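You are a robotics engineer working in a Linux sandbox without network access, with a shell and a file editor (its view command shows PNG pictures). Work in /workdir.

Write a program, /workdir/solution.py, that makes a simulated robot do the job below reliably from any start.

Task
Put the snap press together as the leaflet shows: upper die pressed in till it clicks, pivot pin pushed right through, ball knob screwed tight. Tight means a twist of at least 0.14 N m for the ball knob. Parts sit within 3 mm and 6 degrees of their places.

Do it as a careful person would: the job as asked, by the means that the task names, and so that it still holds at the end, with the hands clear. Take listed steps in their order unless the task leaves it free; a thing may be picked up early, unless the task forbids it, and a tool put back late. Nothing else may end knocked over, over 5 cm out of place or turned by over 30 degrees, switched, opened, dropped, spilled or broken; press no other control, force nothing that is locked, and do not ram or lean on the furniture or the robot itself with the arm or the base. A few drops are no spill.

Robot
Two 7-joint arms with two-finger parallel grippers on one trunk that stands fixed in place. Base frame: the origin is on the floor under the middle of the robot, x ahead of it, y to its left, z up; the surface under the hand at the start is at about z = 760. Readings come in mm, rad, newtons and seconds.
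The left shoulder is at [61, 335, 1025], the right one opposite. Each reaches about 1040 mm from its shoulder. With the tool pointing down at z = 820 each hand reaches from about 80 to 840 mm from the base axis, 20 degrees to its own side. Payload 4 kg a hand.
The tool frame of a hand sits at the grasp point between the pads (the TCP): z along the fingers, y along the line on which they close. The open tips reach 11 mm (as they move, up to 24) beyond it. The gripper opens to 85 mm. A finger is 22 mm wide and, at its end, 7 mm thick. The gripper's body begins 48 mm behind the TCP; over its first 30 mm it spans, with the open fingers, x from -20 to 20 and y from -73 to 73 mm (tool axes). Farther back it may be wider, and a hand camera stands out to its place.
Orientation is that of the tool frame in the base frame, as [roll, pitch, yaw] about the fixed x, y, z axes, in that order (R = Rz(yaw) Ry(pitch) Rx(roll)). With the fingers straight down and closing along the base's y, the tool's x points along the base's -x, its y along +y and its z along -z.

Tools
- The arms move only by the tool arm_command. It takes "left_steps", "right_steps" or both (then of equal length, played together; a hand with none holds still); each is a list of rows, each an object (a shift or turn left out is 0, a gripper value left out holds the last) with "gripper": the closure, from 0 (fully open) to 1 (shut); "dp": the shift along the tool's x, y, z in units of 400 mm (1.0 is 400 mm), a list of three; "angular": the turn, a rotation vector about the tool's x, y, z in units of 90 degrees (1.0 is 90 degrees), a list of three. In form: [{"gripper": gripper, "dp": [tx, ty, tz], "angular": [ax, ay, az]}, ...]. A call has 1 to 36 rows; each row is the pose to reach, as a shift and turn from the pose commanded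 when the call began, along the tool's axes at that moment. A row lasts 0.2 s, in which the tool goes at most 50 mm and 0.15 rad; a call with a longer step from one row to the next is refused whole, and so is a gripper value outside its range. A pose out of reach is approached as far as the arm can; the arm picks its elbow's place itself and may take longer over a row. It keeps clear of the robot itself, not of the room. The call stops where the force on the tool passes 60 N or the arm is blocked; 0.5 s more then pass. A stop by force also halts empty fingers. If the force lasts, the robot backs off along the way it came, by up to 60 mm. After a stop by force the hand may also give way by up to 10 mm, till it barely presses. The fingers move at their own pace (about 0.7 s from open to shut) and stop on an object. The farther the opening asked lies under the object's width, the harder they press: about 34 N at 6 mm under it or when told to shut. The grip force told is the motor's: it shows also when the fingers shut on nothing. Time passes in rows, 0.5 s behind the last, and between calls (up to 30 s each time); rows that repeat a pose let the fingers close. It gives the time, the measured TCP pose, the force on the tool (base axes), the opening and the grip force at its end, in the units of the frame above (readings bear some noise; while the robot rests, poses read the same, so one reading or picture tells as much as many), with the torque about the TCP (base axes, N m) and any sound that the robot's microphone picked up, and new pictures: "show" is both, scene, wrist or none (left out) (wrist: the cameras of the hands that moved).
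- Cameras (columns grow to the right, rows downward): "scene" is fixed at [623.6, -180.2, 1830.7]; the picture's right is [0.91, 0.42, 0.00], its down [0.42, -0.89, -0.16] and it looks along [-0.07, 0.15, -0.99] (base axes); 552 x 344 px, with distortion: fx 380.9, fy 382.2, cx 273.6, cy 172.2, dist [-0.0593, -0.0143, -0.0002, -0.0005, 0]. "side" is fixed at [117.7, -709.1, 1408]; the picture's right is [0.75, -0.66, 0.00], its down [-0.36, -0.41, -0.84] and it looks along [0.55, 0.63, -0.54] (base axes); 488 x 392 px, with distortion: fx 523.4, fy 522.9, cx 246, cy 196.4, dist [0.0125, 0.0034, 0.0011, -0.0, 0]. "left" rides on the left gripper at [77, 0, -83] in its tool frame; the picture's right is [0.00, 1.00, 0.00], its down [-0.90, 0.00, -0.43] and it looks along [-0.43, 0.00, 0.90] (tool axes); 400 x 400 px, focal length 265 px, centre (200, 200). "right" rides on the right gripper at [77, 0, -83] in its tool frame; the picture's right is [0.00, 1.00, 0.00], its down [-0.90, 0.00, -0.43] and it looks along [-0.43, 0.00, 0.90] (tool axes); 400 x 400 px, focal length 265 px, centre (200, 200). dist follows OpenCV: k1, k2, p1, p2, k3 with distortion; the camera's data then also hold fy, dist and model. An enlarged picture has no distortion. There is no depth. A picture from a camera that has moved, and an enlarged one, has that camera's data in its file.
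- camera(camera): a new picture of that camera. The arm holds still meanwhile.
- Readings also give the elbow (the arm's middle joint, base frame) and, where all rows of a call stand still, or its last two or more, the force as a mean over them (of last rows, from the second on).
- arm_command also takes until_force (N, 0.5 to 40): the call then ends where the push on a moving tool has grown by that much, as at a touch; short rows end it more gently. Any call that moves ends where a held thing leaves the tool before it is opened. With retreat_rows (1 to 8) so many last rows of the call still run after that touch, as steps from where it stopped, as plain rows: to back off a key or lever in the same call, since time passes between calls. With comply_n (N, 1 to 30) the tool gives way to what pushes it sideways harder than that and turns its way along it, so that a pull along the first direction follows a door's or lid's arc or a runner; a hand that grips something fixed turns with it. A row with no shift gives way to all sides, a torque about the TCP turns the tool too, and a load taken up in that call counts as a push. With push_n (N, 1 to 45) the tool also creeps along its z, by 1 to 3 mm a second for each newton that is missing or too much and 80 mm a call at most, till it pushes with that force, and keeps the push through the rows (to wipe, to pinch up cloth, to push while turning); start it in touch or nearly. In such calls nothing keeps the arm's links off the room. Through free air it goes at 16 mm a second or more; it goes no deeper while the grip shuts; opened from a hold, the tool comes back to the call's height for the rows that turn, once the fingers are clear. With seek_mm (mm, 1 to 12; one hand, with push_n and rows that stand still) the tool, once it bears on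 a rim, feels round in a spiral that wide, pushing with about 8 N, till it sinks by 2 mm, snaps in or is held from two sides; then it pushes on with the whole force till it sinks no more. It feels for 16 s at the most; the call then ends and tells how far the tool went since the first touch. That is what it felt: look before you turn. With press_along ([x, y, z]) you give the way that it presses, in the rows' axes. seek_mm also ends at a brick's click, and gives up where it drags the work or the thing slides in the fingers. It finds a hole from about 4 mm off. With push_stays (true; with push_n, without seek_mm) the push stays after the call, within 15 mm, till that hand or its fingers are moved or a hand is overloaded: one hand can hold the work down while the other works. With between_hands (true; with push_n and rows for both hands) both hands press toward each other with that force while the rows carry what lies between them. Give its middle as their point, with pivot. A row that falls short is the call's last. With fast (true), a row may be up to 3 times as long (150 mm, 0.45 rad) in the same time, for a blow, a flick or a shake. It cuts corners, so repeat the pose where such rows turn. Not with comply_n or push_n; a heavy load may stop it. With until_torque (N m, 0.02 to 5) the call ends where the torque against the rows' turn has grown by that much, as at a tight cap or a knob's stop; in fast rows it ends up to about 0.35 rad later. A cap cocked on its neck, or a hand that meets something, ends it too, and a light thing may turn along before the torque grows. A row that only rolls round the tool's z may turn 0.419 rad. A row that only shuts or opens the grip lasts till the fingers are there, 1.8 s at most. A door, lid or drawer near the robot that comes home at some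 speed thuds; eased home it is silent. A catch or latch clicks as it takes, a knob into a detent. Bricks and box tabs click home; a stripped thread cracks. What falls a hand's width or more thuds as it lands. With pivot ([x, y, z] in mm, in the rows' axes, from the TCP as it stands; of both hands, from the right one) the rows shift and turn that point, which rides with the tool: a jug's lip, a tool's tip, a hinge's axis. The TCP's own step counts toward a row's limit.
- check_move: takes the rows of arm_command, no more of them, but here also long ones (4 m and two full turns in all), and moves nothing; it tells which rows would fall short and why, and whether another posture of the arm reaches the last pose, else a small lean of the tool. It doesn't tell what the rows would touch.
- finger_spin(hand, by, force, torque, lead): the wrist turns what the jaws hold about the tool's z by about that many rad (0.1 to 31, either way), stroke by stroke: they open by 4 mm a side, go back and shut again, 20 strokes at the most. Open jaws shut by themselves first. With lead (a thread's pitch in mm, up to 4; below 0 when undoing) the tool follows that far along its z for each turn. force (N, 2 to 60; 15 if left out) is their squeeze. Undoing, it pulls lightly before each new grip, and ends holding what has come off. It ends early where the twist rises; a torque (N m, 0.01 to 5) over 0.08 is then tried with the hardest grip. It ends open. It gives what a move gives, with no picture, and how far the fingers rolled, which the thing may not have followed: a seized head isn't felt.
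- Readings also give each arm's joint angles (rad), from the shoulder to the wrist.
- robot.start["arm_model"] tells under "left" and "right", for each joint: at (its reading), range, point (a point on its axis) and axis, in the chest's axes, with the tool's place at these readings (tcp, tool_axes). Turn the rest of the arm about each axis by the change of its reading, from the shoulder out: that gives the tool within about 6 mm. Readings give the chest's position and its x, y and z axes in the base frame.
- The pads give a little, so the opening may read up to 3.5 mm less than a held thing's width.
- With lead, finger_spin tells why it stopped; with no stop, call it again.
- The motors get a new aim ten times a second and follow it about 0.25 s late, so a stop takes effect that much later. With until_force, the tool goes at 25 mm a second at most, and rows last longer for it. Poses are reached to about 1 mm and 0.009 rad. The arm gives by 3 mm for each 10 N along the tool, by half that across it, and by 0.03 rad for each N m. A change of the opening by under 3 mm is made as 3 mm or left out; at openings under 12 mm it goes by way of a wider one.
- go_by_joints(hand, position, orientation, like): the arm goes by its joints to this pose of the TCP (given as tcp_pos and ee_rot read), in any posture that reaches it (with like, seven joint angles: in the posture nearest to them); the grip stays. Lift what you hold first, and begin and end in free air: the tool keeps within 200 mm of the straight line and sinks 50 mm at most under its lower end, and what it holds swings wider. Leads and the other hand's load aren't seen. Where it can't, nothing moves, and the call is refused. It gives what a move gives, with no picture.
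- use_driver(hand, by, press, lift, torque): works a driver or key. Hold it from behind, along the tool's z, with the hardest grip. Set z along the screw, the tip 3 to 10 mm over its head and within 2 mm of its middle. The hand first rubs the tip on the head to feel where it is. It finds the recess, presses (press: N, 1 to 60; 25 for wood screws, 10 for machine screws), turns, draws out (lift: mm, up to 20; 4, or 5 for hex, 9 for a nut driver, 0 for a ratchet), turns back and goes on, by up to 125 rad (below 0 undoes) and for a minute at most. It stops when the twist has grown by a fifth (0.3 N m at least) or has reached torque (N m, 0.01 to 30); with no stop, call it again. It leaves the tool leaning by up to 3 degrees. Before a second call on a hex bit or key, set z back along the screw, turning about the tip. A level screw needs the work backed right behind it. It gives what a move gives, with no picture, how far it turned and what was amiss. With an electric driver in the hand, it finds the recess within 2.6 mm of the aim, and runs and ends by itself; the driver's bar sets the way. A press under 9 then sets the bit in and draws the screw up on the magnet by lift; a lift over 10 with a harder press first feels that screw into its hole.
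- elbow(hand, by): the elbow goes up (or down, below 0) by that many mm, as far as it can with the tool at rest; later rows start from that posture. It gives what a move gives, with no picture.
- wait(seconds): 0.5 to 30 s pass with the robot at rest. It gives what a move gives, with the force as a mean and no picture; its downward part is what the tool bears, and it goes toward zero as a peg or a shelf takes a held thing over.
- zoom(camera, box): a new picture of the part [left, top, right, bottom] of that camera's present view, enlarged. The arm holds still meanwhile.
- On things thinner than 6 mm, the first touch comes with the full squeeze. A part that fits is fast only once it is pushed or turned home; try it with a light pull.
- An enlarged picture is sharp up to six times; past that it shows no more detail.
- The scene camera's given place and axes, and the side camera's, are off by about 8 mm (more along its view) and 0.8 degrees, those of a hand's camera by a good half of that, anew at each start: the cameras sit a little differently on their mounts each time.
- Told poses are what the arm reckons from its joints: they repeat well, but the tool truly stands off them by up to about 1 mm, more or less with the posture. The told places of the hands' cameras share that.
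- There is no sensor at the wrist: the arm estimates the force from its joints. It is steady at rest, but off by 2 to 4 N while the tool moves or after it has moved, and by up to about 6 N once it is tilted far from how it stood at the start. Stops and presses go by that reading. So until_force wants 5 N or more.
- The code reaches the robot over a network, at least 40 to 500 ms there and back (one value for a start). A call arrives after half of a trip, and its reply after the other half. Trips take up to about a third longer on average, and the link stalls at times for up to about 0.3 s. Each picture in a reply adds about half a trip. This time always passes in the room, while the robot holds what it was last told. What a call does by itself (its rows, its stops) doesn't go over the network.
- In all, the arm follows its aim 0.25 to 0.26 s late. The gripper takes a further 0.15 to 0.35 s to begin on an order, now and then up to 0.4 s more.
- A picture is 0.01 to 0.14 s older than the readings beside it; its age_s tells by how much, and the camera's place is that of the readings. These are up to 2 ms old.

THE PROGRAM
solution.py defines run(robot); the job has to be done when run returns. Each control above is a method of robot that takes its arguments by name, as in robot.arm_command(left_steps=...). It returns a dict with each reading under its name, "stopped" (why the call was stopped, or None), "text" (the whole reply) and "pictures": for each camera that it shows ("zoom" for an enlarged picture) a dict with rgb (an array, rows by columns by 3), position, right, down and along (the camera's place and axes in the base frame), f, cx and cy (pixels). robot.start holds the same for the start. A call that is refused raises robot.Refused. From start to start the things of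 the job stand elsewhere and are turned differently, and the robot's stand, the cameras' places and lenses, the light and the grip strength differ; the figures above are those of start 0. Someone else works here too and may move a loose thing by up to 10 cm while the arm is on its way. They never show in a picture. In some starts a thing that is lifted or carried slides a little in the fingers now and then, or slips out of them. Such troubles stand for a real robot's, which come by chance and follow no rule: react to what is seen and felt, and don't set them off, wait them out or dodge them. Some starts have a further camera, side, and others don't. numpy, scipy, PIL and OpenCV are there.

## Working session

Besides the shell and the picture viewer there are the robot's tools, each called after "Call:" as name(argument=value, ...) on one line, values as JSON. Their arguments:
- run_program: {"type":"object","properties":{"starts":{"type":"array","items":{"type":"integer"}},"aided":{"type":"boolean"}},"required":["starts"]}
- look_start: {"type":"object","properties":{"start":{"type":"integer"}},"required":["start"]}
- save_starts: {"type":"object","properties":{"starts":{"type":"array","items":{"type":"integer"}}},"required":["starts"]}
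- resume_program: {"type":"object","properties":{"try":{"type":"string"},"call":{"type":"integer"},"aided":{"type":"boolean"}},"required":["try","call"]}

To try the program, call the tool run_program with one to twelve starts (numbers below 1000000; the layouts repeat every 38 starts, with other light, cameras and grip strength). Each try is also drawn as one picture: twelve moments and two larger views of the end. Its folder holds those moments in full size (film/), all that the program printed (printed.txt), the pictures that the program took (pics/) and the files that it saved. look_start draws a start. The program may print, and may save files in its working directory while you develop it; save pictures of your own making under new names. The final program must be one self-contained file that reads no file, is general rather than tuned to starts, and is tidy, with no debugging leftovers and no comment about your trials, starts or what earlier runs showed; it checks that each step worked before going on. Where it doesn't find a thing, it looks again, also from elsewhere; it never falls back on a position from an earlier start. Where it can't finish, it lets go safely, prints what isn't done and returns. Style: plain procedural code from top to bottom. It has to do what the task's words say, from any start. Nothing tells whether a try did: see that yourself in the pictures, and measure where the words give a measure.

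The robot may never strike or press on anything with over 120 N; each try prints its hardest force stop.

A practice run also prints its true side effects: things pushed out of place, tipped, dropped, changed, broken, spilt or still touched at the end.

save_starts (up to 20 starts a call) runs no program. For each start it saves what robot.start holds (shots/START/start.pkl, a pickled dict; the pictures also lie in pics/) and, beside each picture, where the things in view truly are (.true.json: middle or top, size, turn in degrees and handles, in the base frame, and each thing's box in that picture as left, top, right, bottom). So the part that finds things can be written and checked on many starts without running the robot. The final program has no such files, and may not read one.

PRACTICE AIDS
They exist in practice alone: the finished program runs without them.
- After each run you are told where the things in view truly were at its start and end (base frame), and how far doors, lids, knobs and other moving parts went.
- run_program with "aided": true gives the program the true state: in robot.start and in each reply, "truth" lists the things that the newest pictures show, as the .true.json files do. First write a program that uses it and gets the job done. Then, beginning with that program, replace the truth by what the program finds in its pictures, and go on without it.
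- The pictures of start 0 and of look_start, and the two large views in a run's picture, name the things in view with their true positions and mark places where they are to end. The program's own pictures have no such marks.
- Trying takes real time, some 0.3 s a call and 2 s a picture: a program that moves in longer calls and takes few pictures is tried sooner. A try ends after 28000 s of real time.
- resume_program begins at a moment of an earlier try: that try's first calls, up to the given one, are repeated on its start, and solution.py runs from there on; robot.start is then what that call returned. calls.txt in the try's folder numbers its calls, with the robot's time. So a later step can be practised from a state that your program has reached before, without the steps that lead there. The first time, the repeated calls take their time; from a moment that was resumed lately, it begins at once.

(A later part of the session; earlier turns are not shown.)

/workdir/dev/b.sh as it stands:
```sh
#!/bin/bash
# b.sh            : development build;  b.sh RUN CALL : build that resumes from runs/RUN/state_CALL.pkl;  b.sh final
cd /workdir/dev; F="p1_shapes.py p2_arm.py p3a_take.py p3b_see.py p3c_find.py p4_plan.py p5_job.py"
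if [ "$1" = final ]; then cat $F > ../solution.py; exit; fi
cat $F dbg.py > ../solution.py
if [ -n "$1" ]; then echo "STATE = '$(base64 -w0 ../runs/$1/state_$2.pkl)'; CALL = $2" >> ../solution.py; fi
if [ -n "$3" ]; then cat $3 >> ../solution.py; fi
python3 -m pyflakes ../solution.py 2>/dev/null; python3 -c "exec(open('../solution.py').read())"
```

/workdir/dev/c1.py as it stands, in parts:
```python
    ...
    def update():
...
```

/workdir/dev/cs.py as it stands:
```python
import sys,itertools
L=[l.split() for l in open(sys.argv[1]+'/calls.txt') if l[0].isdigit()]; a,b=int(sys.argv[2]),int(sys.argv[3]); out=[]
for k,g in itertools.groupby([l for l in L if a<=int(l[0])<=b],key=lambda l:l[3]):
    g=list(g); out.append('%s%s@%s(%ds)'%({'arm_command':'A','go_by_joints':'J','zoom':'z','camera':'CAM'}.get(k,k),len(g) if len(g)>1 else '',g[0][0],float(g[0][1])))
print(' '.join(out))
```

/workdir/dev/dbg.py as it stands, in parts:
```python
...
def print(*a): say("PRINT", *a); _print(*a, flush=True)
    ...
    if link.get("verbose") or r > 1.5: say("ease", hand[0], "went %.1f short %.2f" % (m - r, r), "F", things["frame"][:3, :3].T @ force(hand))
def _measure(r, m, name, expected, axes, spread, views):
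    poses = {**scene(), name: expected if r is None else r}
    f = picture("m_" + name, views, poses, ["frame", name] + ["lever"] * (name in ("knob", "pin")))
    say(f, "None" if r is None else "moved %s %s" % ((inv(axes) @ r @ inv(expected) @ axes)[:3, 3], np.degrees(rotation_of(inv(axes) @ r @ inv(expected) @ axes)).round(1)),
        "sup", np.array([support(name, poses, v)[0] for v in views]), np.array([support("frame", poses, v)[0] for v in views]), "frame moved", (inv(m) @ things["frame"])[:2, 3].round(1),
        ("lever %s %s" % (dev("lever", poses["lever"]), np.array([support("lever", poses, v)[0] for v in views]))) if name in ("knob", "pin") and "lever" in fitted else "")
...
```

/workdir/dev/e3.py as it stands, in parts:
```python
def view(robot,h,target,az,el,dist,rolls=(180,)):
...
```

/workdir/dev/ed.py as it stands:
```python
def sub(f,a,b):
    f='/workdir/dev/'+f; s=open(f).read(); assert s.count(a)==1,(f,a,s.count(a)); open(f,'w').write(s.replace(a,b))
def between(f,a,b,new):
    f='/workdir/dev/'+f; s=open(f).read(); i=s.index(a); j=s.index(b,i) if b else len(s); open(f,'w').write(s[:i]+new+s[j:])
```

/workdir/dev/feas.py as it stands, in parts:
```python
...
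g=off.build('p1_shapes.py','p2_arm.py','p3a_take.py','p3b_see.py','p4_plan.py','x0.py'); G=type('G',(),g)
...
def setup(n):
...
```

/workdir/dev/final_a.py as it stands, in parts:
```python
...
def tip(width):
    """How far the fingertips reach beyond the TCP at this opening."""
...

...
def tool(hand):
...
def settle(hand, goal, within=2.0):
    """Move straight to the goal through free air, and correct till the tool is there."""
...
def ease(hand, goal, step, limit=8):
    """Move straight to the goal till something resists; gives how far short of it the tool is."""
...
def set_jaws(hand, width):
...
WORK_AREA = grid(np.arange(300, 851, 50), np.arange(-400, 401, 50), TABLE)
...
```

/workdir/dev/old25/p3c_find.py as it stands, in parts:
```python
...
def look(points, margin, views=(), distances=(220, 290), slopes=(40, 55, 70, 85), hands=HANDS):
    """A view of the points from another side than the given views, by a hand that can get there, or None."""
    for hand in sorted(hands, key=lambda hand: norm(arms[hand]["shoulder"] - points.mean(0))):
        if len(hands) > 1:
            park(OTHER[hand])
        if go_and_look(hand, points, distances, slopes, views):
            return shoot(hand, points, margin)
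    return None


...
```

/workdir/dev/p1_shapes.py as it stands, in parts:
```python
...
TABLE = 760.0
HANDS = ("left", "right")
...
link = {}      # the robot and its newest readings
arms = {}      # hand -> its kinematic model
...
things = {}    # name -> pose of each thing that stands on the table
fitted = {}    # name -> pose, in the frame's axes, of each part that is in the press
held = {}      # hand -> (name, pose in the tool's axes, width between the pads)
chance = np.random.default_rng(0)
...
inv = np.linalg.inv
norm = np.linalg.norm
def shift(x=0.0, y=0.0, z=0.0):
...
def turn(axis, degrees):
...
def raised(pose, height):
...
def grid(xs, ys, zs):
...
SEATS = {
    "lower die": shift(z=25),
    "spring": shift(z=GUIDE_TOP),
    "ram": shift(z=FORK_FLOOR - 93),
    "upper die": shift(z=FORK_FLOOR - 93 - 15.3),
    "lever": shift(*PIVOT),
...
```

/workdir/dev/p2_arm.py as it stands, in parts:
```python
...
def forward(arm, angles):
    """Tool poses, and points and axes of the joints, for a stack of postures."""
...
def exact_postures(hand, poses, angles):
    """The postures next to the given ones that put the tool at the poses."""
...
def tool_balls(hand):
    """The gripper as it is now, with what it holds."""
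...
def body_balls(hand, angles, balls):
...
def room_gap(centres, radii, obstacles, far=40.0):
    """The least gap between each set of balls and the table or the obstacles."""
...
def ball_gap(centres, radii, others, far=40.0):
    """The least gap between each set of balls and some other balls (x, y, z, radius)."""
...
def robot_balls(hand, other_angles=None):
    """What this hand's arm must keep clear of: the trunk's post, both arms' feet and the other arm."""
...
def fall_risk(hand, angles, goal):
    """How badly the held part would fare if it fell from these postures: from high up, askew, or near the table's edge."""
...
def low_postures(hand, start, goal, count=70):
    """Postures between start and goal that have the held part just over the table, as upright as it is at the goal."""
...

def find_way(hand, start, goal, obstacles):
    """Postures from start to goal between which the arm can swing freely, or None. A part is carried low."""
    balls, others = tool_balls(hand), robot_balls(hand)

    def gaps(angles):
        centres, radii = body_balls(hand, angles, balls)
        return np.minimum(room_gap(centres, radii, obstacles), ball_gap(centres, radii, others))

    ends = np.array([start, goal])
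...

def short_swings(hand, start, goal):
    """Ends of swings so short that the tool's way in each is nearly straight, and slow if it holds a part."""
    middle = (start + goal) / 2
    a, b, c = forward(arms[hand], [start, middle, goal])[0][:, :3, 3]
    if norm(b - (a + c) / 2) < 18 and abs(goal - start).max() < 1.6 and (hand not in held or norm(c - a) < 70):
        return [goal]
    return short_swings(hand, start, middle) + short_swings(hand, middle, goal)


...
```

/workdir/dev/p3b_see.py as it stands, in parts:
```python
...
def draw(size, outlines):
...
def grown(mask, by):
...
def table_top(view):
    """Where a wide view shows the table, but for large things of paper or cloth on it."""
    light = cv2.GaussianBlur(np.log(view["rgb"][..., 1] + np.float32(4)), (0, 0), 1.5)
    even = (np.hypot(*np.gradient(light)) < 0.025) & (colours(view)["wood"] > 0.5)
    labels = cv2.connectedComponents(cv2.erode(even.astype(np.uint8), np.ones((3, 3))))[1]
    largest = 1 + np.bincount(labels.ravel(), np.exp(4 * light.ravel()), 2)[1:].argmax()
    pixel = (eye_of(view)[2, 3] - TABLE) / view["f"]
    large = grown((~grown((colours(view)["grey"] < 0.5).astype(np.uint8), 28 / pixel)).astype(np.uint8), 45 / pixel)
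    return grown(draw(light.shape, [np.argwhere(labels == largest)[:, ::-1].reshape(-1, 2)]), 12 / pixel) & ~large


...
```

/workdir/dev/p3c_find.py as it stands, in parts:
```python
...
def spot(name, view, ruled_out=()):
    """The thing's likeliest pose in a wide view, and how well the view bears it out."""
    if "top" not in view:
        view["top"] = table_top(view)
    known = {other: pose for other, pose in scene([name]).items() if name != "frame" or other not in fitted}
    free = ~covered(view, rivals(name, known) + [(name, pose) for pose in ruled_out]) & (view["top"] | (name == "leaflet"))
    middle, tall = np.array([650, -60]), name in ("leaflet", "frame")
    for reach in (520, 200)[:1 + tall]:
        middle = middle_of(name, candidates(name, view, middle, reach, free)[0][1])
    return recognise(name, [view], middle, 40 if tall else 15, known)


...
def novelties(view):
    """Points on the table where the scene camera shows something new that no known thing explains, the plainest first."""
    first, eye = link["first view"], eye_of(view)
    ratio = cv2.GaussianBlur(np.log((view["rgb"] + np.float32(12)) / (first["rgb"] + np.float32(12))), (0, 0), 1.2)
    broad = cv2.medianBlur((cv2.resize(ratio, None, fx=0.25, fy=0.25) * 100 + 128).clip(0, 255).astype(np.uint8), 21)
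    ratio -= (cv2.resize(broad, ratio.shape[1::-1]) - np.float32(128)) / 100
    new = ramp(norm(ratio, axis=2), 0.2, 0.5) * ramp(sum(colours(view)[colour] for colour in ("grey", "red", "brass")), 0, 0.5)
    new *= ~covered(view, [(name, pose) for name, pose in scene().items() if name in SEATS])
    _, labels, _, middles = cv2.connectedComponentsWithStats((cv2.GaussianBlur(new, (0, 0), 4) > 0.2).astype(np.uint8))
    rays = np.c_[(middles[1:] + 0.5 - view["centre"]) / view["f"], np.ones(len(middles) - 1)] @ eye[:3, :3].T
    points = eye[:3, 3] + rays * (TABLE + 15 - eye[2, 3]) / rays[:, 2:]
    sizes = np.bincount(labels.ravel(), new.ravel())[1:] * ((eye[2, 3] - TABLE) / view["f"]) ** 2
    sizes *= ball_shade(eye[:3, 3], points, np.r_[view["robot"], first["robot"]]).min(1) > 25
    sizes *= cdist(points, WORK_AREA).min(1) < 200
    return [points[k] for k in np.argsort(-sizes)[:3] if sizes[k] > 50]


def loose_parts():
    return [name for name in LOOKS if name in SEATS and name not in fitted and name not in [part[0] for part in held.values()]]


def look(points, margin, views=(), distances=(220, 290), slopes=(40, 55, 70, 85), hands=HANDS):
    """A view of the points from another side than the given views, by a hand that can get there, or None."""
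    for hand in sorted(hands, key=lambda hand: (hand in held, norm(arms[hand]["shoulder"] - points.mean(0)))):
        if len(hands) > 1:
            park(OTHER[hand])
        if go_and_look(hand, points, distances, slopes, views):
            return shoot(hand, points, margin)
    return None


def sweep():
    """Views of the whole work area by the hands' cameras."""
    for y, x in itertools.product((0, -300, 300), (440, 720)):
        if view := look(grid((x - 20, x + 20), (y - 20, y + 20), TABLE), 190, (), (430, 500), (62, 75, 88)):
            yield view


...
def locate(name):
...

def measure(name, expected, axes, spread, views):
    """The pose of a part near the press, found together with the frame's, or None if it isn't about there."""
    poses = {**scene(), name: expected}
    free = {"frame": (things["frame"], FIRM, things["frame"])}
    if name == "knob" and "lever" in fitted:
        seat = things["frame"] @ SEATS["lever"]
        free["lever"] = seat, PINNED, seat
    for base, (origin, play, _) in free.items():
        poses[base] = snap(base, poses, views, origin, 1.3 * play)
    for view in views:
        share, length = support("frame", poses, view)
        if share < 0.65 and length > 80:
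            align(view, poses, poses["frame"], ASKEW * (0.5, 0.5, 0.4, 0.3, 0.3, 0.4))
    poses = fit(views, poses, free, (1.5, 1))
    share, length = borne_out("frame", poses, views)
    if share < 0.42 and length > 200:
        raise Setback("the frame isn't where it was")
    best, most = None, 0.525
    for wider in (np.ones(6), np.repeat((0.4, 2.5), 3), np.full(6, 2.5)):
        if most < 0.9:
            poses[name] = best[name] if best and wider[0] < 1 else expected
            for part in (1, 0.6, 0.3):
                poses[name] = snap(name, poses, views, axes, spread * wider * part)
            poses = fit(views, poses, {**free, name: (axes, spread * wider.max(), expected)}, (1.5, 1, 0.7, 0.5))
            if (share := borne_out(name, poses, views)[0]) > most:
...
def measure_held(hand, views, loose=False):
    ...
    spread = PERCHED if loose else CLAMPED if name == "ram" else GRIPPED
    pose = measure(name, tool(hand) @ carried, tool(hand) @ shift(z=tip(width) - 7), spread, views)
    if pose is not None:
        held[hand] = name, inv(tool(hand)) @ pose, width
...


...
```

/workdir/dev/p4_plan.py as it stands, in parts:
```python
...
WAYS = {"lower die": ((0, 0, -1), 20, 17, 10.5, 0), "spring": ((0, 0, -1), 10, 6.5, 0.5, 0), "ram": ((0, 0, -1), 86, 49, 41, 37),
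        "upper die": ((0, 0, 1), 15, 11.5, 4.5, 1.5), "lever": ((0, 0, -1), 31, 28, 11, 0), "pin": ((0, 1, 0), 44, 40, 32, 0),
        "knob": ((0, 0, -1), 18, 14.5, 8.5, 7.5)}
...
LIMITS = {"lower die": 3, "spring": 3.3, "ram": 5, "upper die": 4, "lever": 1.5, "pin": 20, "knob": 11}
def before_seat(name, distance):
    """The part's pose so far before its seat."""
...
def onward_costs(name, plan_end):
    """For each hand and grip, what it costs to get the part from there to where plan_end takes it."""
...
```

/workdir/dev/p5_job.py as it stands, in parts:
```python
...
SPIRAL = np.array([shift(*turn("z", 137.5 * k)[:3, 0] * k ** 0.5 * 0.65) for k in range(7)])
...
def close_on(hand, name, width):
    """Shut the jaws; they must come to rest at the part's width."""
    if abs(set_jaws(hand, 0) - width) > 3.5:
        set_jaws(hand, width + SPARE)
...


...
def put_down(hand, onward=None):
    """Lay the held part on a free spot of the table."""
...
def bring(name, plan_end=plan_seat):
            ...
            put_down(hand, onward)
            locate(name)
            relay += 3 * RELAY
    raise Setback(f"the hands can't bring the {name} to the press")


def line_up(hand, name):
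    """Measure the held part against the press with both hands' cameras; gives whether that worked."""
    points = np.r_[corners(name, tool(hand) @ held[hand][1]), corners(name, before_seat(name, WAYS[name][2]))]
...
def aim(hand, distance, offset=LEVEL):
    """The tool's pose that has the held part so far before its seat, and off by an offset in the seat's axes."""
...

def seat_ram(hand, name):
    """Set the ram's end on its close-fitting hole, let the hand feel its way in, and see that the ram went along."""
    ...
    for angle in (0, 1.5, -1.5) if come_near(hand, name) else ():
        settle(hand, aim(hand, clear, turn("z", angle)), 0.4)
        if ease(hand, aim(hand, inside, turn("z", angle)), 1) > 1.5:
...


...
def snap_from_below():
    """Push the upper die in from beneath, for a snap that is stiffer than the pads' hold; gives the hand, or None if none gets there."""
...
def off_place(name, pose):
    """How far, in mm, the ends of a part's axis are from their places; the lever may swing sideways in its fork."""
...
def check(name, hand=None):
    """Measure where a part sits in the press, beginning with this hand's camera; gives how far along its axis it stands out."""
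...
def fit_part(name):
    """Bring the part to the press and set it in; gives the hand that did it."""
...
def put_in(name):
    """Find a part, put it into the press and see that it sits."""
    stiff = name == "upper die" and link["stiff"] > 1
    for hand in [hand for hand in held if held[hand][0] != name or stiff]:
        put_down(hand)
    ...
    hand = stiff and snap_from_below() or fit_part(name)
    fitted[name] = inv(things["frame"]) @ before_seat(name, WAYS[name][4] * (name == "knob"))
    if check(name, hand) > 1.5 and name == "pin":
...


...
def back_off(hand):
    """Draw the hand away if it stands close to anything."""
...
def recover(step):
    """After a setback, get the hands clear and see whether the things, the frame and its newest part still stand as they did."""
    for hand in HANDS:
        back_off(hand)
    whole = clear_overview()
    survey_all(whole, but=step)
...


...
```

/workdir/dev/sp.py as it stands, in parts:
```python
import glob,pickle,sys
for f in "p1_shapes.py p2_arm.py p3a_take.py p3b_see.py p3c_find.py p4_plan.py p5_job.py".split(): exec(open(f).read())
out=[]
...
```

```bash
cd /workdir/dev; sed -n 126,135p p1_shapes.py; cat > e60.py <<'E'
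from ed import *
# stricter measuring of a held part
sub("p3c_find.py","def measure(name, expected, axes, spread, views):","def measure(name, expected, axes, spread, views, least=0.525):")
sub("p3c_find.py","best, most = None, 0.525","best, most = None, least")
sub("p3c_find.py",'''    pose = measure(name, tool(hand) @ carried, tool(hand) @ shift(z=tip(width) - 7), spread, views)
''','''    least = 0.525 if loose or len(views) == 1 else max(0.525, 0.68 - link["doubt"] / 10)
    pose = measure(name, tool(hand) @ carried, tool(hand) @ shift(z=tip(width) - 7), spread, views, least)
''')
sub("p5_job.py","if abs(set_jaws(hand, 0) - width) > 3.5:","if not -3.5 < set_jaws(hand, 0) - width < 1.4:")
# after a setback the part is laid down
sub("p5_job.py",'''    """After a setback, get the hands clear and see whether the things, the frame and its newest part still stand as they did."""
    for hand in HANDS:
        back_off(hand)
''','''    """After a setback, get the hands empty and clear, and see whether the things, the frame and its newest part still stand as they did."""
    for hand in HANDS:
        back_off(hand)
    for hand in list(held):
        put_down(hand, onward_costs(held[hand][0], plan_seat))
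''')
between("p5_job.py",'''    stiff = name == "upper die" and link["stiff"] > 1
''','''    fitted[name] = inv(things["frame"]) @ before_seat(name, WAYS''','''    locate(name)
    if off_place(name, things[name]) < LIMITS[name]:
        fitted[name] = inv(things["frame"]) @ things.pop(name)
        check(name)
        return
    hand = name == "upper die" and link["stiff"] > 1 and snap_from_below() or fit_part(name)
''')
sub("p3c_find.py",'''key=lambda hand: (hand in held, norm(arms[hand]["shoulder"] - points.mean(0)))''','''key=lambda hand: norm(arms[hand]["shoulder"] - points.mean(0))''')
sub("p3c_find.py",''' and name not in fitted and name not in [part[0] for part in held.values()]]''',''' and name not in fitted]''')
# the whole table is searched
sub("p3b_see.py",'''    """Where a wide view shows the table, but for large things of paper or cloth on it."""
''','''    """Where a wide view shows the table, and where that is bare of large things of paper or cloth."""
''')
sub("p3b_see.py",'''    return grown(draw(light.shape, [np.argwhere(labels == largest)[:, ::-1].reshape(-1, 2)]), 12 / pixel) & ~large
''','''    top = grown(draw(light.shape, [np.argwhere(labels == largest)[:, ::-1].reshape(-1, 2)]), 12 / pixel)
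    return top, top & ~large
''')
sub("p3c_find.py",'''    if "top" not in view:
        view["top"] = table_top(view)
''','''    if "bare" not in view:
        view["bare"] = table_top(view)[1]
''')
sub("p3c_find.py",'''(view["top"] | (name == "leaflet"))
    middle, tall = np.array([650, -60]), name in''','''(view["bare"] | (name == "leaflet"))
    middle, tall = np.array(view.get("middle", (650, -60))), name in''')
sub("p3c_find.py",'''    _, labels, _, middles = cv2''','''    new *= table_top(view)[0]
    _, labels, _, middles = cv2''')
sub("p3c_find.py",'''    sizes *= cdist(points, WORK_AREA).min(1) < 200
''','')
sub("p3c_find.py",'''    for y, x in itertools.product((0, -300, 300), (440, 720)):
        if view := look(grid((x - 20, x + 20), (y - 20, y + 20), TABLE), 190, (), (430, 500), (62, 75, 88)):
            yield view
''','''    for y, x in itertools.product((0, -300, 300, -600), (440, 720)):
        if view := look(grid((x - 20, x + 20), (y - 20, y + 20), TABLE), 190, (), (430, 500), (62, 75, 88)):
            yield {**view, "middle": (x, y)}
''')
# the ram finds its way into the spring
between("p5_job.py",'def seat_ram(hand, name):','''        settle(hand, aim(hand, clear, turn("z", angle)), 0.4)''','''def pass_spring(hand):
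    """Lower the ram's end through the spring, which may stand a little off the hole; gives whether it got through."""
    _, wait, clear, _, _ = WAYS["ram"]
    for around in shift(*0.7 * (fitted["spring"] - SEATS["spring"])[:2, 3]) @ SPIRAL:
        settle(hand, aim(hand, wait - 2, around), 0.3)
        if ease(hand, aim(hand, wait - 18, around), 2) < 2:
            return ease(hand, aim(hand, clear), 3) < 2
    return False


def seat_ram(hand, name):
    """Set the ram's end on its close-fitting hole, let the hand feel its way in, and see that the ram went along."""
    _, _, clear, inside, end = WAYS[name]
    for angle in (0, 1.5, -1.5) if pass_spring(hand) else ():
''')
sub("dbg.py","def _measure(r, m, name, expected, axes, spread, views):","def _measure(r, m, name, expected, axes, spread, views, least=0):")
E
python3 e60.py; grep -n "def spot" -B1 -A12 p3c_find.py; grep -n "def put_in" -A16 p5_job.py; grep -n "in held" p*.py
```

```text
            "middle": np.r_[(low + high) / 2, 1], "radius": norm(points - (low + high) / 2, axis=1).max()}


def shape(solids, lines=()):
    """Convex solids, and closed lines (with the way that they face) that show on them."""
    solids = [solid(points) for points in solids]
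    return {"solids": solids, "lines": lines, "corners": np.vstack([grid(*zip(piece["low"], piece["high"])) for piece in solids])}


# The frame's origin is on the table under the ram; x points to the column, -y to the pin's head.
15-
16:def spot(name, view, ruled_out=()):
17-    """The thing's likeliest pose in a wide view, and how well the view bears it out."""
18-    if "bare" not in view:
19-        view["bare"] = table_top(view)[1]
20-    known = {other: pose for other, pose in scene([name]).items() if name != "frame" or other not in fitted}
21-    free = ~covered(view, rivals(name, known) + [(name, pose) for pose in ruled_out]) & (view["bare"] | (name == "leaflet"))
22-    middle, tall = np.array(view.get("middle", (650, -60))), name in ("leaflet", "frame")
23-    for reach in (520, 200)[:1 + tall]:
24-        middle = middle_of(name, candidates(name, view, middle, reach, free)[0][1])
25-    return recognise(name, [view], middle, 40 if tall else 15, known)
26-
27-
28-def survey(view, names):
418:def put_in(name):
419-    """Find a part, put it into the press and see that it sits."""
420-    locate(name)
421-    if off_place(name, things[name]) < LIMITS[name]:
422-        fitted[name] = inv(things["frame"]) @ things.pop(name)
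423-        check(name)
424-        return
425-    hand = name == "upper die" and link["stiff"] > 1 and snap_from_below() or fit_part(name)
426-    fitted[name] = inv(things["frame"]) @ before_seat(name, WAYS[name][4] * (name == "knob"))
427-    if check(name, hand) > 1.5 and name == "pin":
428-        push_pin_home()
429-
430-
431-def poke_pin(hand, path, angles, depth):
432-    """Bring shut fingertips before the pin's head, and go on along the pin by this depth."""
433-    park(OTHER[hand])
434-    set_jaws(hand, 0)
p2_arm.py:121:    return np.r_[balls, part_balls(*held[hand][:2])] if hand in held else balls
p2_arm.py:336:                       low_postures(hand, start, goal) if hand in held else ends[:0]])
p2_arm.py:341:    if hand in held:
p2_arm.py:368:    if norm(b - (a + c) / 2) < 18 and abs(goal - start).max() < 1.6 and (hand not in held or norm(c - a) < 70):
p2_arm.py:416:        cost[good] += 0.2 * abs(angles[good] - posture(hand)).sum(1) * (hand in held)
p2_arm.py:422:    balls = tool_balls(hand) if hand in held else hand_balls(85)
p2_arm.py:426:    if there and hand not in held and opening(hand) < 80:
p5_job.py:409:        if hand in held:
p5_job.py:600:            if hand in held:
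```

```bash
cd /workdir/dev; sed -n 140,150p p1_shapes.py; cat > cr.py <<'E'
from feas import *
import functools
R=[]
def way(h,a,b):
    res=[]
    for variant in VAR:
        g['low_postures'].__defaults__=(variant,)
        t=time.time(); w=g['find_way'](h,a,b,g['scene']())
        if w is None: res.append((np.nan,)*4); continue
        q=np.vstack([np.linspace(x,y,20) for x,y in zip(w,w[1:])])
        name,car,_=g['held'][h]
        P=g['forward'](g['arms'][h],q)[0]@car
        H=g['placed'](P,g['corners'](name,np.eye(4)))[...,2].min(1)-760
        d=np.linalg.norm(np.diff(P[:,:3,3],axis=0),axis=1); r=g['fall_risk'](h,q,b)[1:]
        res.append((d@r/100,d.sum(),H.max()-max(H[0],H[-1]),time.time()-t))
    R.append(res); print(name,np.round(res).astype(int).tolist(),flush=True)
VAR=(70,70,200)
inv=np.linalg.inv
for n in map(int,sys.argv[1:]):
    if not setup(n): continue
    for name in g['SEATS']:
        on=g['onward_costs'](name,g['plan_seat']); relay=min(c.min() for c in on.values())+g['RELAY']; g['held'].clear()
        plans=g['plan_fetch'](name,g['things'][name],on,relay)
        if plans:
            c,h,grip,path,q=plans[0]; pose=inv(g['things'].pop(name))@path[2]
            g['held'][h]=(name,inv(pose),grip['width']); g['link'][h+'_opening']=grip['width']; q=g['exact_postures'](h,path[-1],q[None])[0]
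            old=g['link'][h+'_joint angles']; g['link'][h+'_joint angles']=q
            c,path,q2=g['plan_seat'](h,name,g['present_grip'](h))
            m=g['plan_meeting'](h,on,min(c,relay))
            way(h,q,m[1] if m else q2); g['link'][h+'_joint angles']=old
        g['held'].clear(); g['link'].update(left_opening=30,right_opening=30)
        g['things'].pop(name,None); g['fitted'][name]=g['SEATS'][name]
print(np.nanmean(R,0).round(1))
E
ls ../shots | tr '\n' ' '; timeout 550 python3 cr.py 1 2 3 4 5 6 2>&1 | tail -46
```

```text
                [(59.3, 160), (65.6, 194), (108.3, 194), (111.6, 123), (69, 94), (55, 113)],
                [(68.5, 110), (71.5, 19), (123.7, 19), (111, 127)], [(56, 19), (75, 43), (90, 19)])
CHEEK_CORE = oblong(68.7, 107.4, 200.6, 219.4, 0)
LEVER_SIDE = np.array([(17.2, 11, 0), (19.2, 10.2, 0), (20, 8.2, 0), (20, -7.7, 0), (19.2, -9.7, 0), (17.2, -10.5, 0),
                       (-105, -10.5, 0), (-178, 0.3, 0), (-178, 11, 0)])
BALL = [(17.8 * np.cos(a), 19 + 17.8 * np.sin(a)) for a in np.radians(np.linspace(-30, 88, 11))]

SHAPES = {
    "frame": shape(
        [slab(oblong(-52.5, 112.8, -27.6, 27.6, 0), 22.3, 1.6, 19.2, 3.4),
         lathe((21.8, 19.2), (17.9, ANVIL)),
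0 1 10 11 12 13 14 15 16 17 18 19 2 3 4 5 6 7 8 9 spring [[8, 204, 0, 0], [9, 219, 0, 0], [9, 243, 0, 0]]
/workdir/dev/cr.py:16: RuntimeWarning: invalid value encountered in cast
  R.append(res); print(name,np.round(res).astype(int).tolist(),flush=True)
ram [[42, 776, 70, 2], [35, 751, 70, 2], [-9223372036854775808, -9223372036854775808, -9223372036854775808, -9223372036854775808]]
upper die [[4, 241, 0, 0], [4, 223, 0, 0], [4, 236, 0, 0]]
lever [[20, 383, 0, 1], [24, 463, 0, 0], [19, 475, 0, 1]]
pin [[12, 426, 0, 0], [13, 416, 0, 0], [11, 399, 0, 0]]
knob [[13, 245, 0, 0], [13, 245, 0, 0], [13, 245, 0, 0]]
lower die [[42, 872, 268, 2], [43, 919, 280, 2], [-9223372036854775808, -9223372036854775808, -9223372036854775808, -9223372036854775808]]
spring [[17, 592, 0, 0], [23, 428, 66, 0], [23, 431, 66, 1]]
ram [[31, 643, 48, 1], [13, 648, 0, 0], [13, 705, 0, 1]]
upper die [[4, 202, 0, 0], [4, 202, 0, 0], [4, 202, 0, 0]]
lever [[17, 369, 0, 0], [24, 579, 0, 1], [18, 451, 25, 1]]
pin [[24, 408, 7, 0], [37, 684, 116, 1], [24, 407, 8, 3]]
knob [[25, 427, 0, 0], [25, 427, 0, 0], [25, 427, 0, 0]]
lower die [[19, 534, 15, 0], [17, 524, 19, 0], [31, 799, 35, 1]]
spring [[14, 362, 0, 0], [16, 385, 17, 0], [17, 354, 37, 1]]
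ram [[10, 333, 0, 0], [10, 325, 0, 0], [10, 316, 0, 0]]
upper die [[516, 1801, 0, 0], [513, 1795, 0, 0], [517, 1804, 0, 0]]
lever [[17, 331, 0, 0], [19, 351, 0, 0], [17, 334, 0, 1]]
pin [[10, 349, 0, 0], [10, 333, 0, 0], [10, 354, 0, 0]]
knob [[14, 262, 0, 0], [14, 262, 0, 0], [14, 262, 0, 0]]
lower die [[3, 208, 0, 0], [3, 208, 0, 0], [3, 208, 0, 0]]
spring [[11, 383, 0, 0], [11, 391, 0, 0], [11, 393, 0, 0]]
ram [[10, 358, 0, 0], [10, 368, 0, 0], [10, 357, 0, 0]]
upper die [[549, 1837, 0, 0], [549, 1837, 0, 0], [549, 1837, 0, 0]]
lever [[22, 746, 20, 1], [17, 628, 21, 1], [14, 795, 66, 1]]
pin [[9, 214, 0, 0], [9, 214, 0, 0], [9, 214, 0, 0]]
knob [[13, 247, 0, 0], [13, 247, 0, 0], [13, 247, 0, 0]]
lower die [[3, 238, 0, 0], [3, 233, 0, 0], [3, 243, 0, 0]]
spring [[12, 408, 0, 0], [11, 340, 0, 0], [11, 341, 0, 0]]
ram [[13, 370, 0, 1], [13, 370, 0, 1], [13, 370, 0, 4]]
upper die [[13, 482, 30, 0], [8, 491, 12, 0], [8, 474, 0, 0]]
lever [[31, 661, 0, 0], [65, 745, 114, 1], [23, 386, 25, 0]]
pin [[38, 579, 105, 1], [29, 488, 70, 1], [51, 971, 70, 3]]
knob [[15, 282, 0, 0], [15, 282, 0, 0], [15, 282, 0, 0]]
lower die [[6, 304, 25, 0], [6, 304, 25, 0], [6, 284, 2, 0]]
spring [[8, 202, 0, 0], [8, 202, 0, 0], [8, 202, 0, 0]]
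ram [[47, 866, 0, 1], [34, 692, 70, 1], [41, 773, 48, 3]]
upper die [[4, 206, 0, 0], [4, 206, 0, 0], [4, 206, 0, 0]]
lever [[12, 262, 0, 0], [13, 282, 0, 0], [12, 262, 0, 0]]
pin [[22, 495, 25, 1], [37, 1018, 0, 1], [37, 625, 70, 5]]
knob [[22, 322, 0, 0], [22, 322, 0, 0], [22, 322, 0, 0]]
[[ 41.  467.3  14.6   0.3]
 [ 41.6 482.5  20.9   0.3]
 [ 41.1 461.9  11.3   0.7]]
```

```bash
cd /workdir/dev; cat > e61.py <<'E'
from ed import *
between("p2_arm.py","def find_way(hand, start, goal, obstacles):","def short_swings(",'''def cheapest_way(hand, nodes, free):
    """The cheapest chain of these postures from the first to the second whose swings are all free, or None."""
    weights = (1.5, 1.5, 1, 1, 0.6, 0.6, 0.3)
    lengths = cdist(nodes * weights, nodes * weights) + 0.1
    if hand in held:
        risks = fall_risk(hand, ((nodes + nodes[:, None]) / 2).reshape(-1, 7), nodes[1]).reshape(lengths.shape)
        lengths *= 1 + np.maximum(0, (4 * risks + risks.diagonal() + risks.diagonal()[:, None]) / 6)
    cleared = set()
    for _ in range(1500):
        before = dijkstra(lengths, indices=1, return_predecessors=True)[1]
        if before[0] < 0:
            break
        way = [0]
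        while way[-1] != 1:
            way.append(before[way[-1]])
        for a, b in zip(way, way[1:]):
            if (a, b) not in cleared:
                line = np.linspace(nodes[a], nodes[b], 3 + int(norm((nodes[a] - nodes[b]) * weights) / 0.04))
                if not (free(line[2::5]).all() and free(line).all()):
                    lengths[a, b] = lengths[b, a] = 0
                    break
                cleared.add((a, b))
        else:
            return nodes[way]
    return None


def find_way(hand, start, goal, obstacles, rounds=3):
    """Postures from start to goal between which the arm can swing freely, or None. A part is carried low."""
    balls, others = tool_balls(hand), robot_balls(hand)

    def gaps(angles):
        centres, radii = body_balls(hand, angles, balls)
        return np.minimum(room_gap(centres, radii, obstacles), ball_gap(centres, radii, others))

    ends = np.array([start, goal])
    end_gaps = gaps(ends)

    def free(angles):
        away = abs(angles[:, None] - ends).max(-1)
        return gaps(angles) >= np.minimum(24, (end_gaps - 2 + 40 * away).min(1))

    def way_through(*nodes):
        nodes = np.clip(np.vstack(nodes), *(arms[hand]["range"] + (0.1, -0.1)).T)
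        return cheapest_way(hand, np.r_[ends, nodes[free(nodes)]], free)

    moves = [(25, 0), (70, 0), (0, 70), (160, 30), (280, 0), *chance.uniform((0, 40), (140, 200), (6, 2))]
    retreats = [raised(pose, up) @ shift(z=-back) for pose in forward(arms[hand], ends)[0] for up, back in moves]
    way = way_through(exact_postures(hand, np.array(retreats), np.repeat(ends, len(moves), 0)),
                      start + chance.random((70, 1)) * (goal - start) + chance.normal(0, 0.45, (70, 7)),
                      low_postures(hand, start, goal) if hand in held else ends[:0])
    for _ in range(rounds if hand in held and way is not None else 0):
        along = np.vstack([np.linspace(a, b, 48 // len(way)) for a, b in zip(way, way[1:])])
        poses = forward(arms[hand], along)[0]
        poses[:, :3, 3] += chance.normal((0, 0, -25), 30, (len(poses), 3))
        better = way_through(way[1:-1], exact_postures(hand, poses, along), low_postures(hand, start, goal, 40))
        way = way if better is None else better
    return way


''')
E
python3 e61.py; sed -i "s/g\['low_postures'\].__defaults__=(variant,)/g['find_way'].__defaults__=(variant,)/; s/VAR=(70,70,200)/VAR=(0,2,4)/; s/            way(h,q,m\[1\] if m else q2);/            (m or np.isfinite(c)) and way(h,q,m[1] if m else q2);/; s/np.round(res).astype(int)/np.nan_to_num(np.round(res),nan=-1).astype(int)/" cr.py; timeout 570 python3 cr.py 1 2 3 4 5 6 2>&1 | tail -46
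```

```text
lower die [[3, 198, 0, 0], [3, 216, 0, 0], [3, 209, 0, 0]]
spring [[10, 303, 0, 0], [8, 202, 0, 0], [8, 217, 0, 1]]
ram [[52, 920, 149, 2], [41, 1194, 0, 5], [19, 629, 3, 6]]
upper die [[4, 165, 0, 0], [4, 165, 0, 0], [3, 199, 0, 0]]
lever [[19, 455, 0, 0], [17, 467, 0, 1], [17, 469, 0, 1]]
pin [[12, 405, 0, 0], [12, 395, 0, 0], [11, 465, 0, 0]]
knob [[13, 245, 0, 0], [13, 245, 0, 0], [13, 245, 0, 0]]
lower die [[66, 1326, 110, 2], [26, 665, 183, 5], [7, 492, 0, 4]]
spring [[25, 444, 89, 0], [15, 380, 0, 1], [14, 365, 0, 1]]
ram [[33, 634, 10, 1], [11, 635, 0, 0], [12, 690, 0, 1]]
upper die [[9, 446, 3, 0], [7, 343, 0, 0], [5, 320, 0, 0]]
lever [[23, 474, 0, 0], [16, 370, 0, 1], [16, 374, 0, 2]]
pin [[48, 867, 25, 1], [29, 516, 35, 2], [24, 576, 15, 2]]
knob [[25, 427, 0, 0], [25, 427, 0, 0], [25, 427, 0, 0]]
lower die [[29, 685, 148, 0], [19, 593, 0, 1], [21, 589, 123, 2]]
spring [[14, 345, 5, 0], [8, 209, 0, 0], [8, 216, 0, 1]]
ram [[10, 319, 0, 0], [10, 342, 0, 0], [10, 328, 0, 0]]
lever [[24, 423, 0, 1], [12, 278, 0, 1], [17, 353, 0, 2]]
pin [[10, 341, 0, 0], [10, 331, 0, 0], [10, 341, 0, 0]]
knob [[14, 262, 0, 0], [14, 262, 0, 0], [14, 262, 0, 0]]
lower die [[3, 208, 0, 0], [3, 208, 0, 0], [3, 208, 0, 0]]
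spring [[11, 365, 0, 0], [10, 376, 0, 0], [11, 368, 0, 0]]
ram [[10, 354, 0, 0], [10, 358, 0, 0], [10, 370, 0, 0]]
lever [[11, 673, 25, 1], [7, 475, 0, 3], [10, 679, 0, 2]]
pin [[9, 214, 0, 0], [9, 214, 0, 0], [9, 214, 0, 0]]
knob [[13, 247, 0, 0], [12, 242, 0, 0], [13, 243, 0, 0]]
lower die [[3, 230, 0, 0], [3, 222, 0, 0], [3, 264, 0, 0]]
spring [[14, 429, 25, 0], [10, 309, 0, 0], [10, 288, 0, 1]]
ram [[13, 370, 0, 0], [13, 361, 0, 2], [11, 340, 0, 3]]
upper die [[2, 171, 0, 0], [2, 180, 0, 0], [2, 185, 0, 0]]
lever [[49, 761, 0, 0], [22, 378, 25, 2], [16, 427, 0, 1]]
pin [[27, 468, 48, 1], [33, 550, 26, 2], [32, 651, 18, 4]]
knob [[15, 282, 0, 0], [15, 282, 0, 0], [15, 282, 0, 0]]
lower die [[6, 279, 0, 0], [5, 300, 0, 0], [5, 311, 0, 0]]
spring [[8, 202, 0, 0], [8, 202, 0, 0], [8, 202, 0, 0]]
ram [[33, 582, 0, 0], [28, 746, 0, 1], [23, 626, 0, 2]]
upper die [[3, 198, 0, 0], [3, 190, 0, 0], [3, 192, 0, 0]]
lever [[13, 325, 0, 0], [12, 269, 0, 0], [13, 273, 0, 1]]
pin [[19, 576, 0, 1], [18, 452, 0, 3], [25, 667, 0, 4]]
knob [[22, 322, 0, 0], [22, 322, 0, 0], [22, 322, 0, 0]]
[[ 18.2 423.6  15.9   0.4]
 [ 13.6 371.8   6.7   0.9]
 [ 12.5 372.    4.    1.1]]
```

```bash
cd /workdir/dev; python3 - <<'E'
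from ed import *
sub("p2_arm.py","def find_way(hand, start, goal, obstacles, rounds=3):","def find_way(hand, start, goal, obstacles):")
sub("p2_arm.py","for _ in range(rounds if hand in held and way is not None else 0):","for _ in range(4 if hand in held and way is not None else 0):")
E
python3 cs.py 054_start32 800 900 | cut -c1-1500; sed -n '840,848p' ../runs/054_start32/calls.txt | cut -c1-160
```

```text
840 1409.8 s go_by_joints
841 1410.8 s go_by_joints
842 1411.8 s go_by_joints
843 1412.7 s go_by_joints
844 1413.7 s go_by_joints
845 1413.8 s camera
846 1414.1 s zoom
847 1414.3 s zoom
848 1414.6 s zoomTraceback (most recent call last):
  File "/workdir/dev/cs.py", line 2, in <module>
    L=[l.split() for l in open(sys.argv[1]+'/calls.txt') if l[0].isdigit()]; a,b=int(sys.argv[2]),int(sys.argv[3]); out=[]
                          ~~~~^^^^^^^^^^^^^^^^^^^^^^^^^^
FileNotFoundError: [Errno 2] No such file or directory: '054_start32/calls.txt'
```

```bash
cd /workdir/dev; python3 cs.py ../runs/054_start32 760 900 | cut -c1-1500; ./b.sh 055_start32 396; sed -i 's/; CALL = 396/; CALL = 844/' ../solution.py; tail -c 60 ../solution.py
```

```text
A17@760(1283s) J2@777(1306s) A@779(1309s) z@780(1309s) J7@781(1312s) z@788(1326s) J9@789(1327s) z@798(1342s) A@799(1345s) J8@800(1347s) A13@808(1362s) J7@821(1384s) A@828(1398s) J16@829(1399s) CAM@845(1413s) z8@846(1414s) J4@854(1418s) z@858(1424s) J2@859(1428s) z@861(1430s) J2@862(1434s) z@864(1438s) J3@865(1442s) z@868(1446s) J10@869(1450s) A@879(1479s) CAM@880(1479s) z8@881(1480s) J4@889(1485s) z@893(1490s) J@894(1495s) z@895(1495s) J@896(1498s) z@897(1499s) J3@898(1501s)
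1vZGVslIwGcmFkaWFslIwFYWdlX3OURz+ok3S8an76dXUu'; CALL = 844
```

Call:
resume_program(try="054_start32", call=844)

```text
start 32: the program ran to its end; ended at 3061 s after 965 calls; force stops 0; side effects: none; picture: runs/056_start32/film.png
truly, at the start (base frame, mm): snap press frame middle [610.0, -91.0, 872.0], turned 78.0 degrees; lower die middle [639.0, 120.0, 786.0], turned -96.0 degrees; return spring middle [456.0, 205.0, 776.0], turned 71.0 degrees; square ram middle [643.0, 165.0, 812.0], turned -96.0 degrees; press lever middle [448.0, -12.0, 777.0], turned -128.0 degrees; pivot pin middle [514.0, -293.0, 778.0], turned -117.0 degrees; upper die middle [533.0, 147.0, 772.0], turned -83.0 degrees; ball knob middle [634.0, 76.0, 804.0], turned -96.0 degrees; lever rest middle [373.0, -222.0, 768.0], turned -108.0 degrees; pin cradle middle [522.0, -298.0, 769.0], turned -117.0 degrees; die rack middle [639.0, 120.0, 779.0], turned -96.0 degrees
truly, at the end (base frame, mm): snap press frame middle [615.0, -90.0, 872.0], turned 81.0 degrees; lower die middle [610.0, -120.0, 801.0], turned -141.0 degrees; return spring middle [612.0, -120.0, 928.0], turned 51.0 degrees; square ram middle [611.0, -120.0, 910.0], turned -99.0 degrees; press lever middle [610.0, -121.0, 974.0], turned 81.0 degrees; pivot pin middle [627.0, -36.0, 968.0], turned 81.0 degrees; upper die middle [611.0, -119.0, 860.0], turned 5.0 degrees; ball knob middle [594.0, -218.0, 997.0], turned -122.0 degrees; interfacing sheet middle [562.0, -714.0, 760.0], its own corners [[709.0, -939.0, 760.0], [805.0, -611.0, 760.0], [420.0, -497.0, 760.0], [325.0, -823.0, 761.0]], 100% lying open
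upper die: the right arm met something
upper die: the upper die slipped out of the fingers
pin: the pin slipped out of the fingers
pin: the pin slipped out of the fingers
pin: the pin slipped out of the fingers
The press is put together.
```

```bash
cd /workdir/runs/056_start32; grep -v " carry " log.txt | cut -c1-170 | head -120
```

```text
[845 1593s] ===== upper die
[850 1601s]  v01_r_upperdie None 
[852 1608s]  v02_r_upperdie None 
[854 1617s]  v03_r_upperdie None 
[854 1617s]  examine upper die [532. 147. 772.] False
[867 1644s]  v04_survey fra[608 -89 873] lea[858  51 892] kno[633  74 804] lev[460  48 777] pin[ 514 -294  778] cra[ 521 -298  770] rac[638 120 773] res[ 373 -224  768] l
[867 1644s]  novelties [array([641., 167.]), array([ 591., -168.]), array([637., 121.])]
[870 1659s]  v05_r_upperdie None 
[875 1670s]  v06_r_upperdie None 
[877 1677s]  v07_r_upperdie None 
[877 1677s]  examine upper die [641. 167. 772.] False
[882 1696s]  STOPPED go_by_joints stopped (right hand): the held thing left the tool; the commanded pose is now the measured one
[882 1696s]  TEXT heard: thud
[883 1701s] PRINT upper die: the right arm met something
[883 1701s] ===== recover
[892 1708s]  v08_survey fra[608 -89 873] lea[858  51 892] kno[633  74 804] lev[460  48 777] pin[ 514 -294  778] cra[ 521 -298  770] rac[638 120 773] res[ 373 -224  768] u
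[908 1735s]  v09_m_ram moved [ 0.41 -1.1   0.25] [-0.3  0.  -0. ] sup [0.91 0.96] [0.9  0.85] frame moved [ 0.1 -0.2] 
[908 1735s]  check ram -0.05 d[ 0.16 -0.5  -0.05] tilt[0.4 0.2] yaw 0.1 
[908 1735s] ===== upper die
[911 1740s]  v10_r_upperdie None 
[913 1745s]  v11_r_upperdie None 
[920 1758s]  v12_r_upperdie None 
[920 1758s]  examine upper die [ 591. -168.  772.] False
[933 1774s]  v13_survey fra[614 -91 873] lea[858  51 892] kno[633  74 804] lev[460  48 777] pin[ 514 -294  778] cra[ 521 -298  770] rac[638 120 773] res[ 373 -224  768] l
[933 1774s]  novelties [array([ 447., -646.]), array([640., 166.]), array([637., 121.])]
[937 1782s]  v14_r_upperdie [ 446.2 -651.   772.4] z[-0. -0.  1.] sup 0.46 
[943 1795s]  v15_r_upperdie [ 444.1 -649.6  770.5] z[-0.98  0.18  0.  ] sup 0.86 
[943 1795s]  examine upper die [ 447. -646.  772.] True
[943 1796s]  plan right body slope 81 cost 2.6 18
[953 1817s]  last_look right upper die [ 0.32 -1.09  0.1 ]
[956 1822s]  ease r went 31.1 short 0.94 F [-0.66 -0.31 -0.4 ]
[962 1837s]  grip right upper die 30.5 -> 21.1 [-1.  -1.1  0.1]
[964 1844s]  STOPPED arm_command stopped in row 5 (right hand): the held thing left the tool; the commanded pose is now the measured one
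[964 1844s]    LOST ar r upper die [ 445. -651.] h43 tilt 90 t1615.3 o0.0 stopped in row 5 (right hand): the held thing left the tool;
[964 1844s] PRINT upper die: the upper die slipped out of the fingers
[964 1844s] ===== recover
[976 1858s]  v16_survey fra[614 -91 873] lea[858  51 892] kno[633  74 804] lev[460  48 777] pin[ 514 -294  778] cra[ 521 -298  770] rac[638 120 773] res[ 373 -224  768] u
[996 1892s]  v17_m_ram moved [-0.35 -0.78 -0.31] [-0.1 -0.3  0. ] sup [0.92 0.88] [0.83 0.88] frame moved [-0.6 -0.4] 
[996 1892s]  check ram -0.28 d[ 0.5  -0.93 -0.28] tilt[0.1 0.2] yaw 0.2 
[996 1892s] ===== upper die
[999 1895s]  v18_r_upperdie None 
[1002 1899s]  v19_r_upperdie [ 451.1 -654.5  772.3] z[ 0. -0.  1.] sup 0.41 
[1007 1909s]  v20_r_upperdie [ 448.4 -653.4  770.2] z[-0.99  0.17  0.02] sup 0.91 
[1007 1909s]  examine upper die [ 445. -651.  772.] True
[1007 1910s]  plan right body slope 82 cost 3.1 18
[1011 1920s]  last_look right upper die [-0.55 -1.05  0.16]
[1017 1927s]  ease r went 31.2 short 1.24 F [-1.6  -0.76 -0.5 ]
[1021 1941s]  grip right upper die 30.5 -> 21.1 [ 0.2  0.  -0.6]
[1055 2033s]  v21_m_upperdie moved [ 1.08 -0.62 -1.03] [ 0.  -7.3 -0.3] sup [0.99 0.96 0.93] [0.98 0.54 0.89] frame moved [0.  0.3] 
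[1066 2071s]  press l 40.0 z 981.7 [38.2 -2.9]
[1067 2079s]  press l 40.0 z 981.6 [40.2 -2.9]
[1067 2079s]  hold_down left 40 True [-6.2  3.3 40.2] slope 48
[1073 2098s]  ease r went 2.8 short 0.86 F [-2.4   1.15 -3.3 ]
[1079 2116s]  ease r went 6.9 short 0.41 F [-2.7   0.49 -2.9 ]
[1080 2120s]  ease r went 3.1 short 0.94 F [-2.4   1.15 -5.2 ]
[1081 2128s]  press r 12 z -1.3 [ 40.3 -12. ]
[1082 2136s]  press r 17 z -1.1 [ 40.5 -16.6]
[1083 2144s]  TEXT heard: snap
[1083 2144s]  press r 22 z -0.1 [ 40.6 -23.2]
[1084 2151s]  press r 2 z -0.4 [40.2 -1.4]
[1109 2191s]  v22_m_upperdie moved [-0.2  -0.12 -0.45] [-0.2  0.3 -0.1] sup [0.96 0.98] [0.98 0.83] frame moved [-0.3  0.5] 
[1109 2191s]  check upper die -0.29 d[ 0.2  -0.62 -0.29] tilt[0.3 0.2] yaw -0.1 
[1109 2191s] ===== lever
[1120 2220s]  v23_r_lever [460.9  47.6 777.4] z[ 0.02 -0.02  1.  ] sup 0.96 
[1120 2220s]  examine lever [460.  48. 777.] True
[1120 2221s]  plan right -95 slope 88 cost 0.8 44
[1130 2242s]  last_look right lever [ 0.31  0.24 -0.52]
[1132 2245s]  ease r went 31.2 short 0.89 F [-1.12  0.03 -1.3 ]
[1138 2251s]  grip right lever 19.7 -> 12.0 [ 1.1 -2.4 -0.9]
[1166 2332s]  v24_m_lever moved [2.45 0.29 0.25] [ 0.1 -0.8 -0.4] sup [0.97 0.97 0.97] [0.87 0.78 0.93] frame moved [ 0.1 -0.7] 
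[1169 2337s]  ease r went 2.5 short 0.47 F [-0.81 -0.02 -5.  ]
[1175 2349s]  ease r went 15.8 short 1.15 F [ 0.33 -1.47 -4.  ]
[1176 2350s]  v25_m_lever moved [-0.92 -0.38 -1.08] [-1.7  1.4  0.6] sup [0.98] [0.9] frame moved [ 0.4 -0.6] 
[1176 2350s]  heel_caught False 11.1 -> 11.1
[1177 2357s]  ease r went 10.7 short 1.04 F [-1.21 -0.69 -2.8 ]
[1183 2373s]  seat_lever True d[-0.38 -0.    0.12] tilt[0.2 0.5] yaw 0.0
[1193 2392s]  v26_m_lever moved [ 0.83 -0.83 -0.34] [-0.1 -0.3 -0.2] sup [0.98 0.94] [0.9  0.81] frame moved [ 0.5 -0.1] 
[1193 2392s]  check lever -0.37 d[ 0.41 -0.63 -0.37] tilt[-0.2  0.2] yaw -0.2 
[1193 2392s] ===== pin
[1200 2404s]  v27_r_pin [ 513.3 -294.2  777.6] z[-0.87  0.5   0.  ] sup 0.96 
[1200 2404s]  examine pin [ 514. -294.  778.] True
[1200 2406s]  plan right head slope 89 cost 2.5 10
[1204 2413s]  last_look right pin [ 0.31 -0.54  0.01]
[1208 2418s]  ease r went 31.9 short 0.48 F [-1.49 -0.84 -0.4 ]
[1210 2420s]  grip right pin 25.9 -> 17.5 [ 0.6 -2.4  0.1]
[1212 2424s]  STOPPED arm_command stopped in row 7 (right hand): the held thing left the tool; the commanded pose is now the measured one
[1212 2424s]    LOST ar r pin [ 513. -294.] h65 tilt 89 t2054.7 o0.0 stopped in row 7 (right hand): the held thing left the tool;
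[1212 2424s] PRINT pin: the pin slipped out of the fingers
[1212 2424s] ===== recover
[1224 2437s]  v28_survey fra[614 -91 872] lea[858  51 892] kno[633  74 804] cra[ 520 -298  770] rac[638 120 773] res[ 373 -224  768] pin[ 513 -294  785] lower die:NONE sp
[1243 2468s]  v29_m_lever moved [ 0.17  0.44 -0.04] [-0.3  0.1 -0.2] sup [0.94 0.97] [0.86 0.78] frame moved [0.2 0.1] 
[1243 2468s]  check lever -0.40 d[ 0.42 -0.09 -0.4 ] tilt[-0.1  0.5] yaw -0.2 
[1243 2468s] ===== pin
[1247 2476s]  v30_r_pin [ 512.6 -290.2  785. ] z[0. 0. 1.] sup 0.45 
[1252 2488s]  v31_r_pin None 
[1254 2496s]  v32_r_pin [ 465.3 -268.6  787. ] z[-0.17  0.   -0.99] sup 0.56 
[1254 2496s]  examine pin [ 513. -294.  785.] False
[1265 2509s]  v33_survey fra[614 -91 872] lea[858  51 892] kno[633  74 804] cra[ 520 -298  770] rac[638 120 773] res[ 373 -224  768] lower die:NONE spring:NONE ram:NONE u
[1265 2510s]  novelties [array([ 454., -260.]), array([640., 167.]), array([637., 121.])]
[1271 2522s]  v34_r_pin [ 445.9 -260.1  766.9] z[ 0.88 -0.45  0.14] sup 0.87 
[1271 2522s]  examine pin [ 446. -260.  767.] True
[1271 2523s]  plan right head slope 82 cost 2.8 14
[1277 2534s]  last_look right pin [ 0.27 -0.39  0.1 ]
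[1280 2538s]  ease r went 31.5 short 0.95 F [-1.18 -0.89 -0.9 ]
[1282 2540s]  grip right pin 25.9 -> 17.3 [ 0.3 -0.8 -0.5]
[1287 2553s]  STOPPED go_by_joints stopped (right hand): the held thing left the tool; the commanded pose is now the measured one
[1287 2553s]    LOST go r pin [ 509. -112.] h185 tilt 87 t2174.7 o0.0 stopped (right hand): the held thing left the tool; the comm
[1287 2553s]  TEXT heard: thud
[1287 2553s] PRINT pin: the pin slipped out of the fingers
[1287 2553s] ===== recover
[1300 2569s]  v35_survey fra[614 -91 872] lea[858  51 892] kno[633  74 804] cra[ 520 -298  770] rac[638 120 773] res[ 373 -222  768] pin[ 509 -112  785] lower die:NONE sp
[1315 2600s]  v36_m_lever moved [-0.3  -0.6   0.06] [-0.1 -0.1  0.1] sup [0.97 0.9 ] [0.82 0.9 ] frame moved [-0.2 -0.2] 
[1315 2600s]  check lever -0.26 d[ 0.3  -0.52 -0.26] tilt[-0.2  0.6] yaw -0.1 
[1315 2600s] ===== pin
[1318 2605s]  v37_r_pin [ 554.8 -126.3  777.6] z[0.08 1.   0.02] sup 0.50 
[1322 2612s]  v38_r_pin [ 511.5 -169.2  758.7] z[-0.13 -0.99  0.1 ] sup 0.67 
[1325 2623s]  v39_r_pin [ 509.6 -176.   766.5] z[-0.13 -0.98  0.13] sup 0.90 
[1325 2623s]  examine pin [ 509. -112.  785.] True
[1325 2624s]  plan right head slope 82 cost 3.0 12
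[1332 2640s]  last_look right pin [0.66 0.18 0.32]
```

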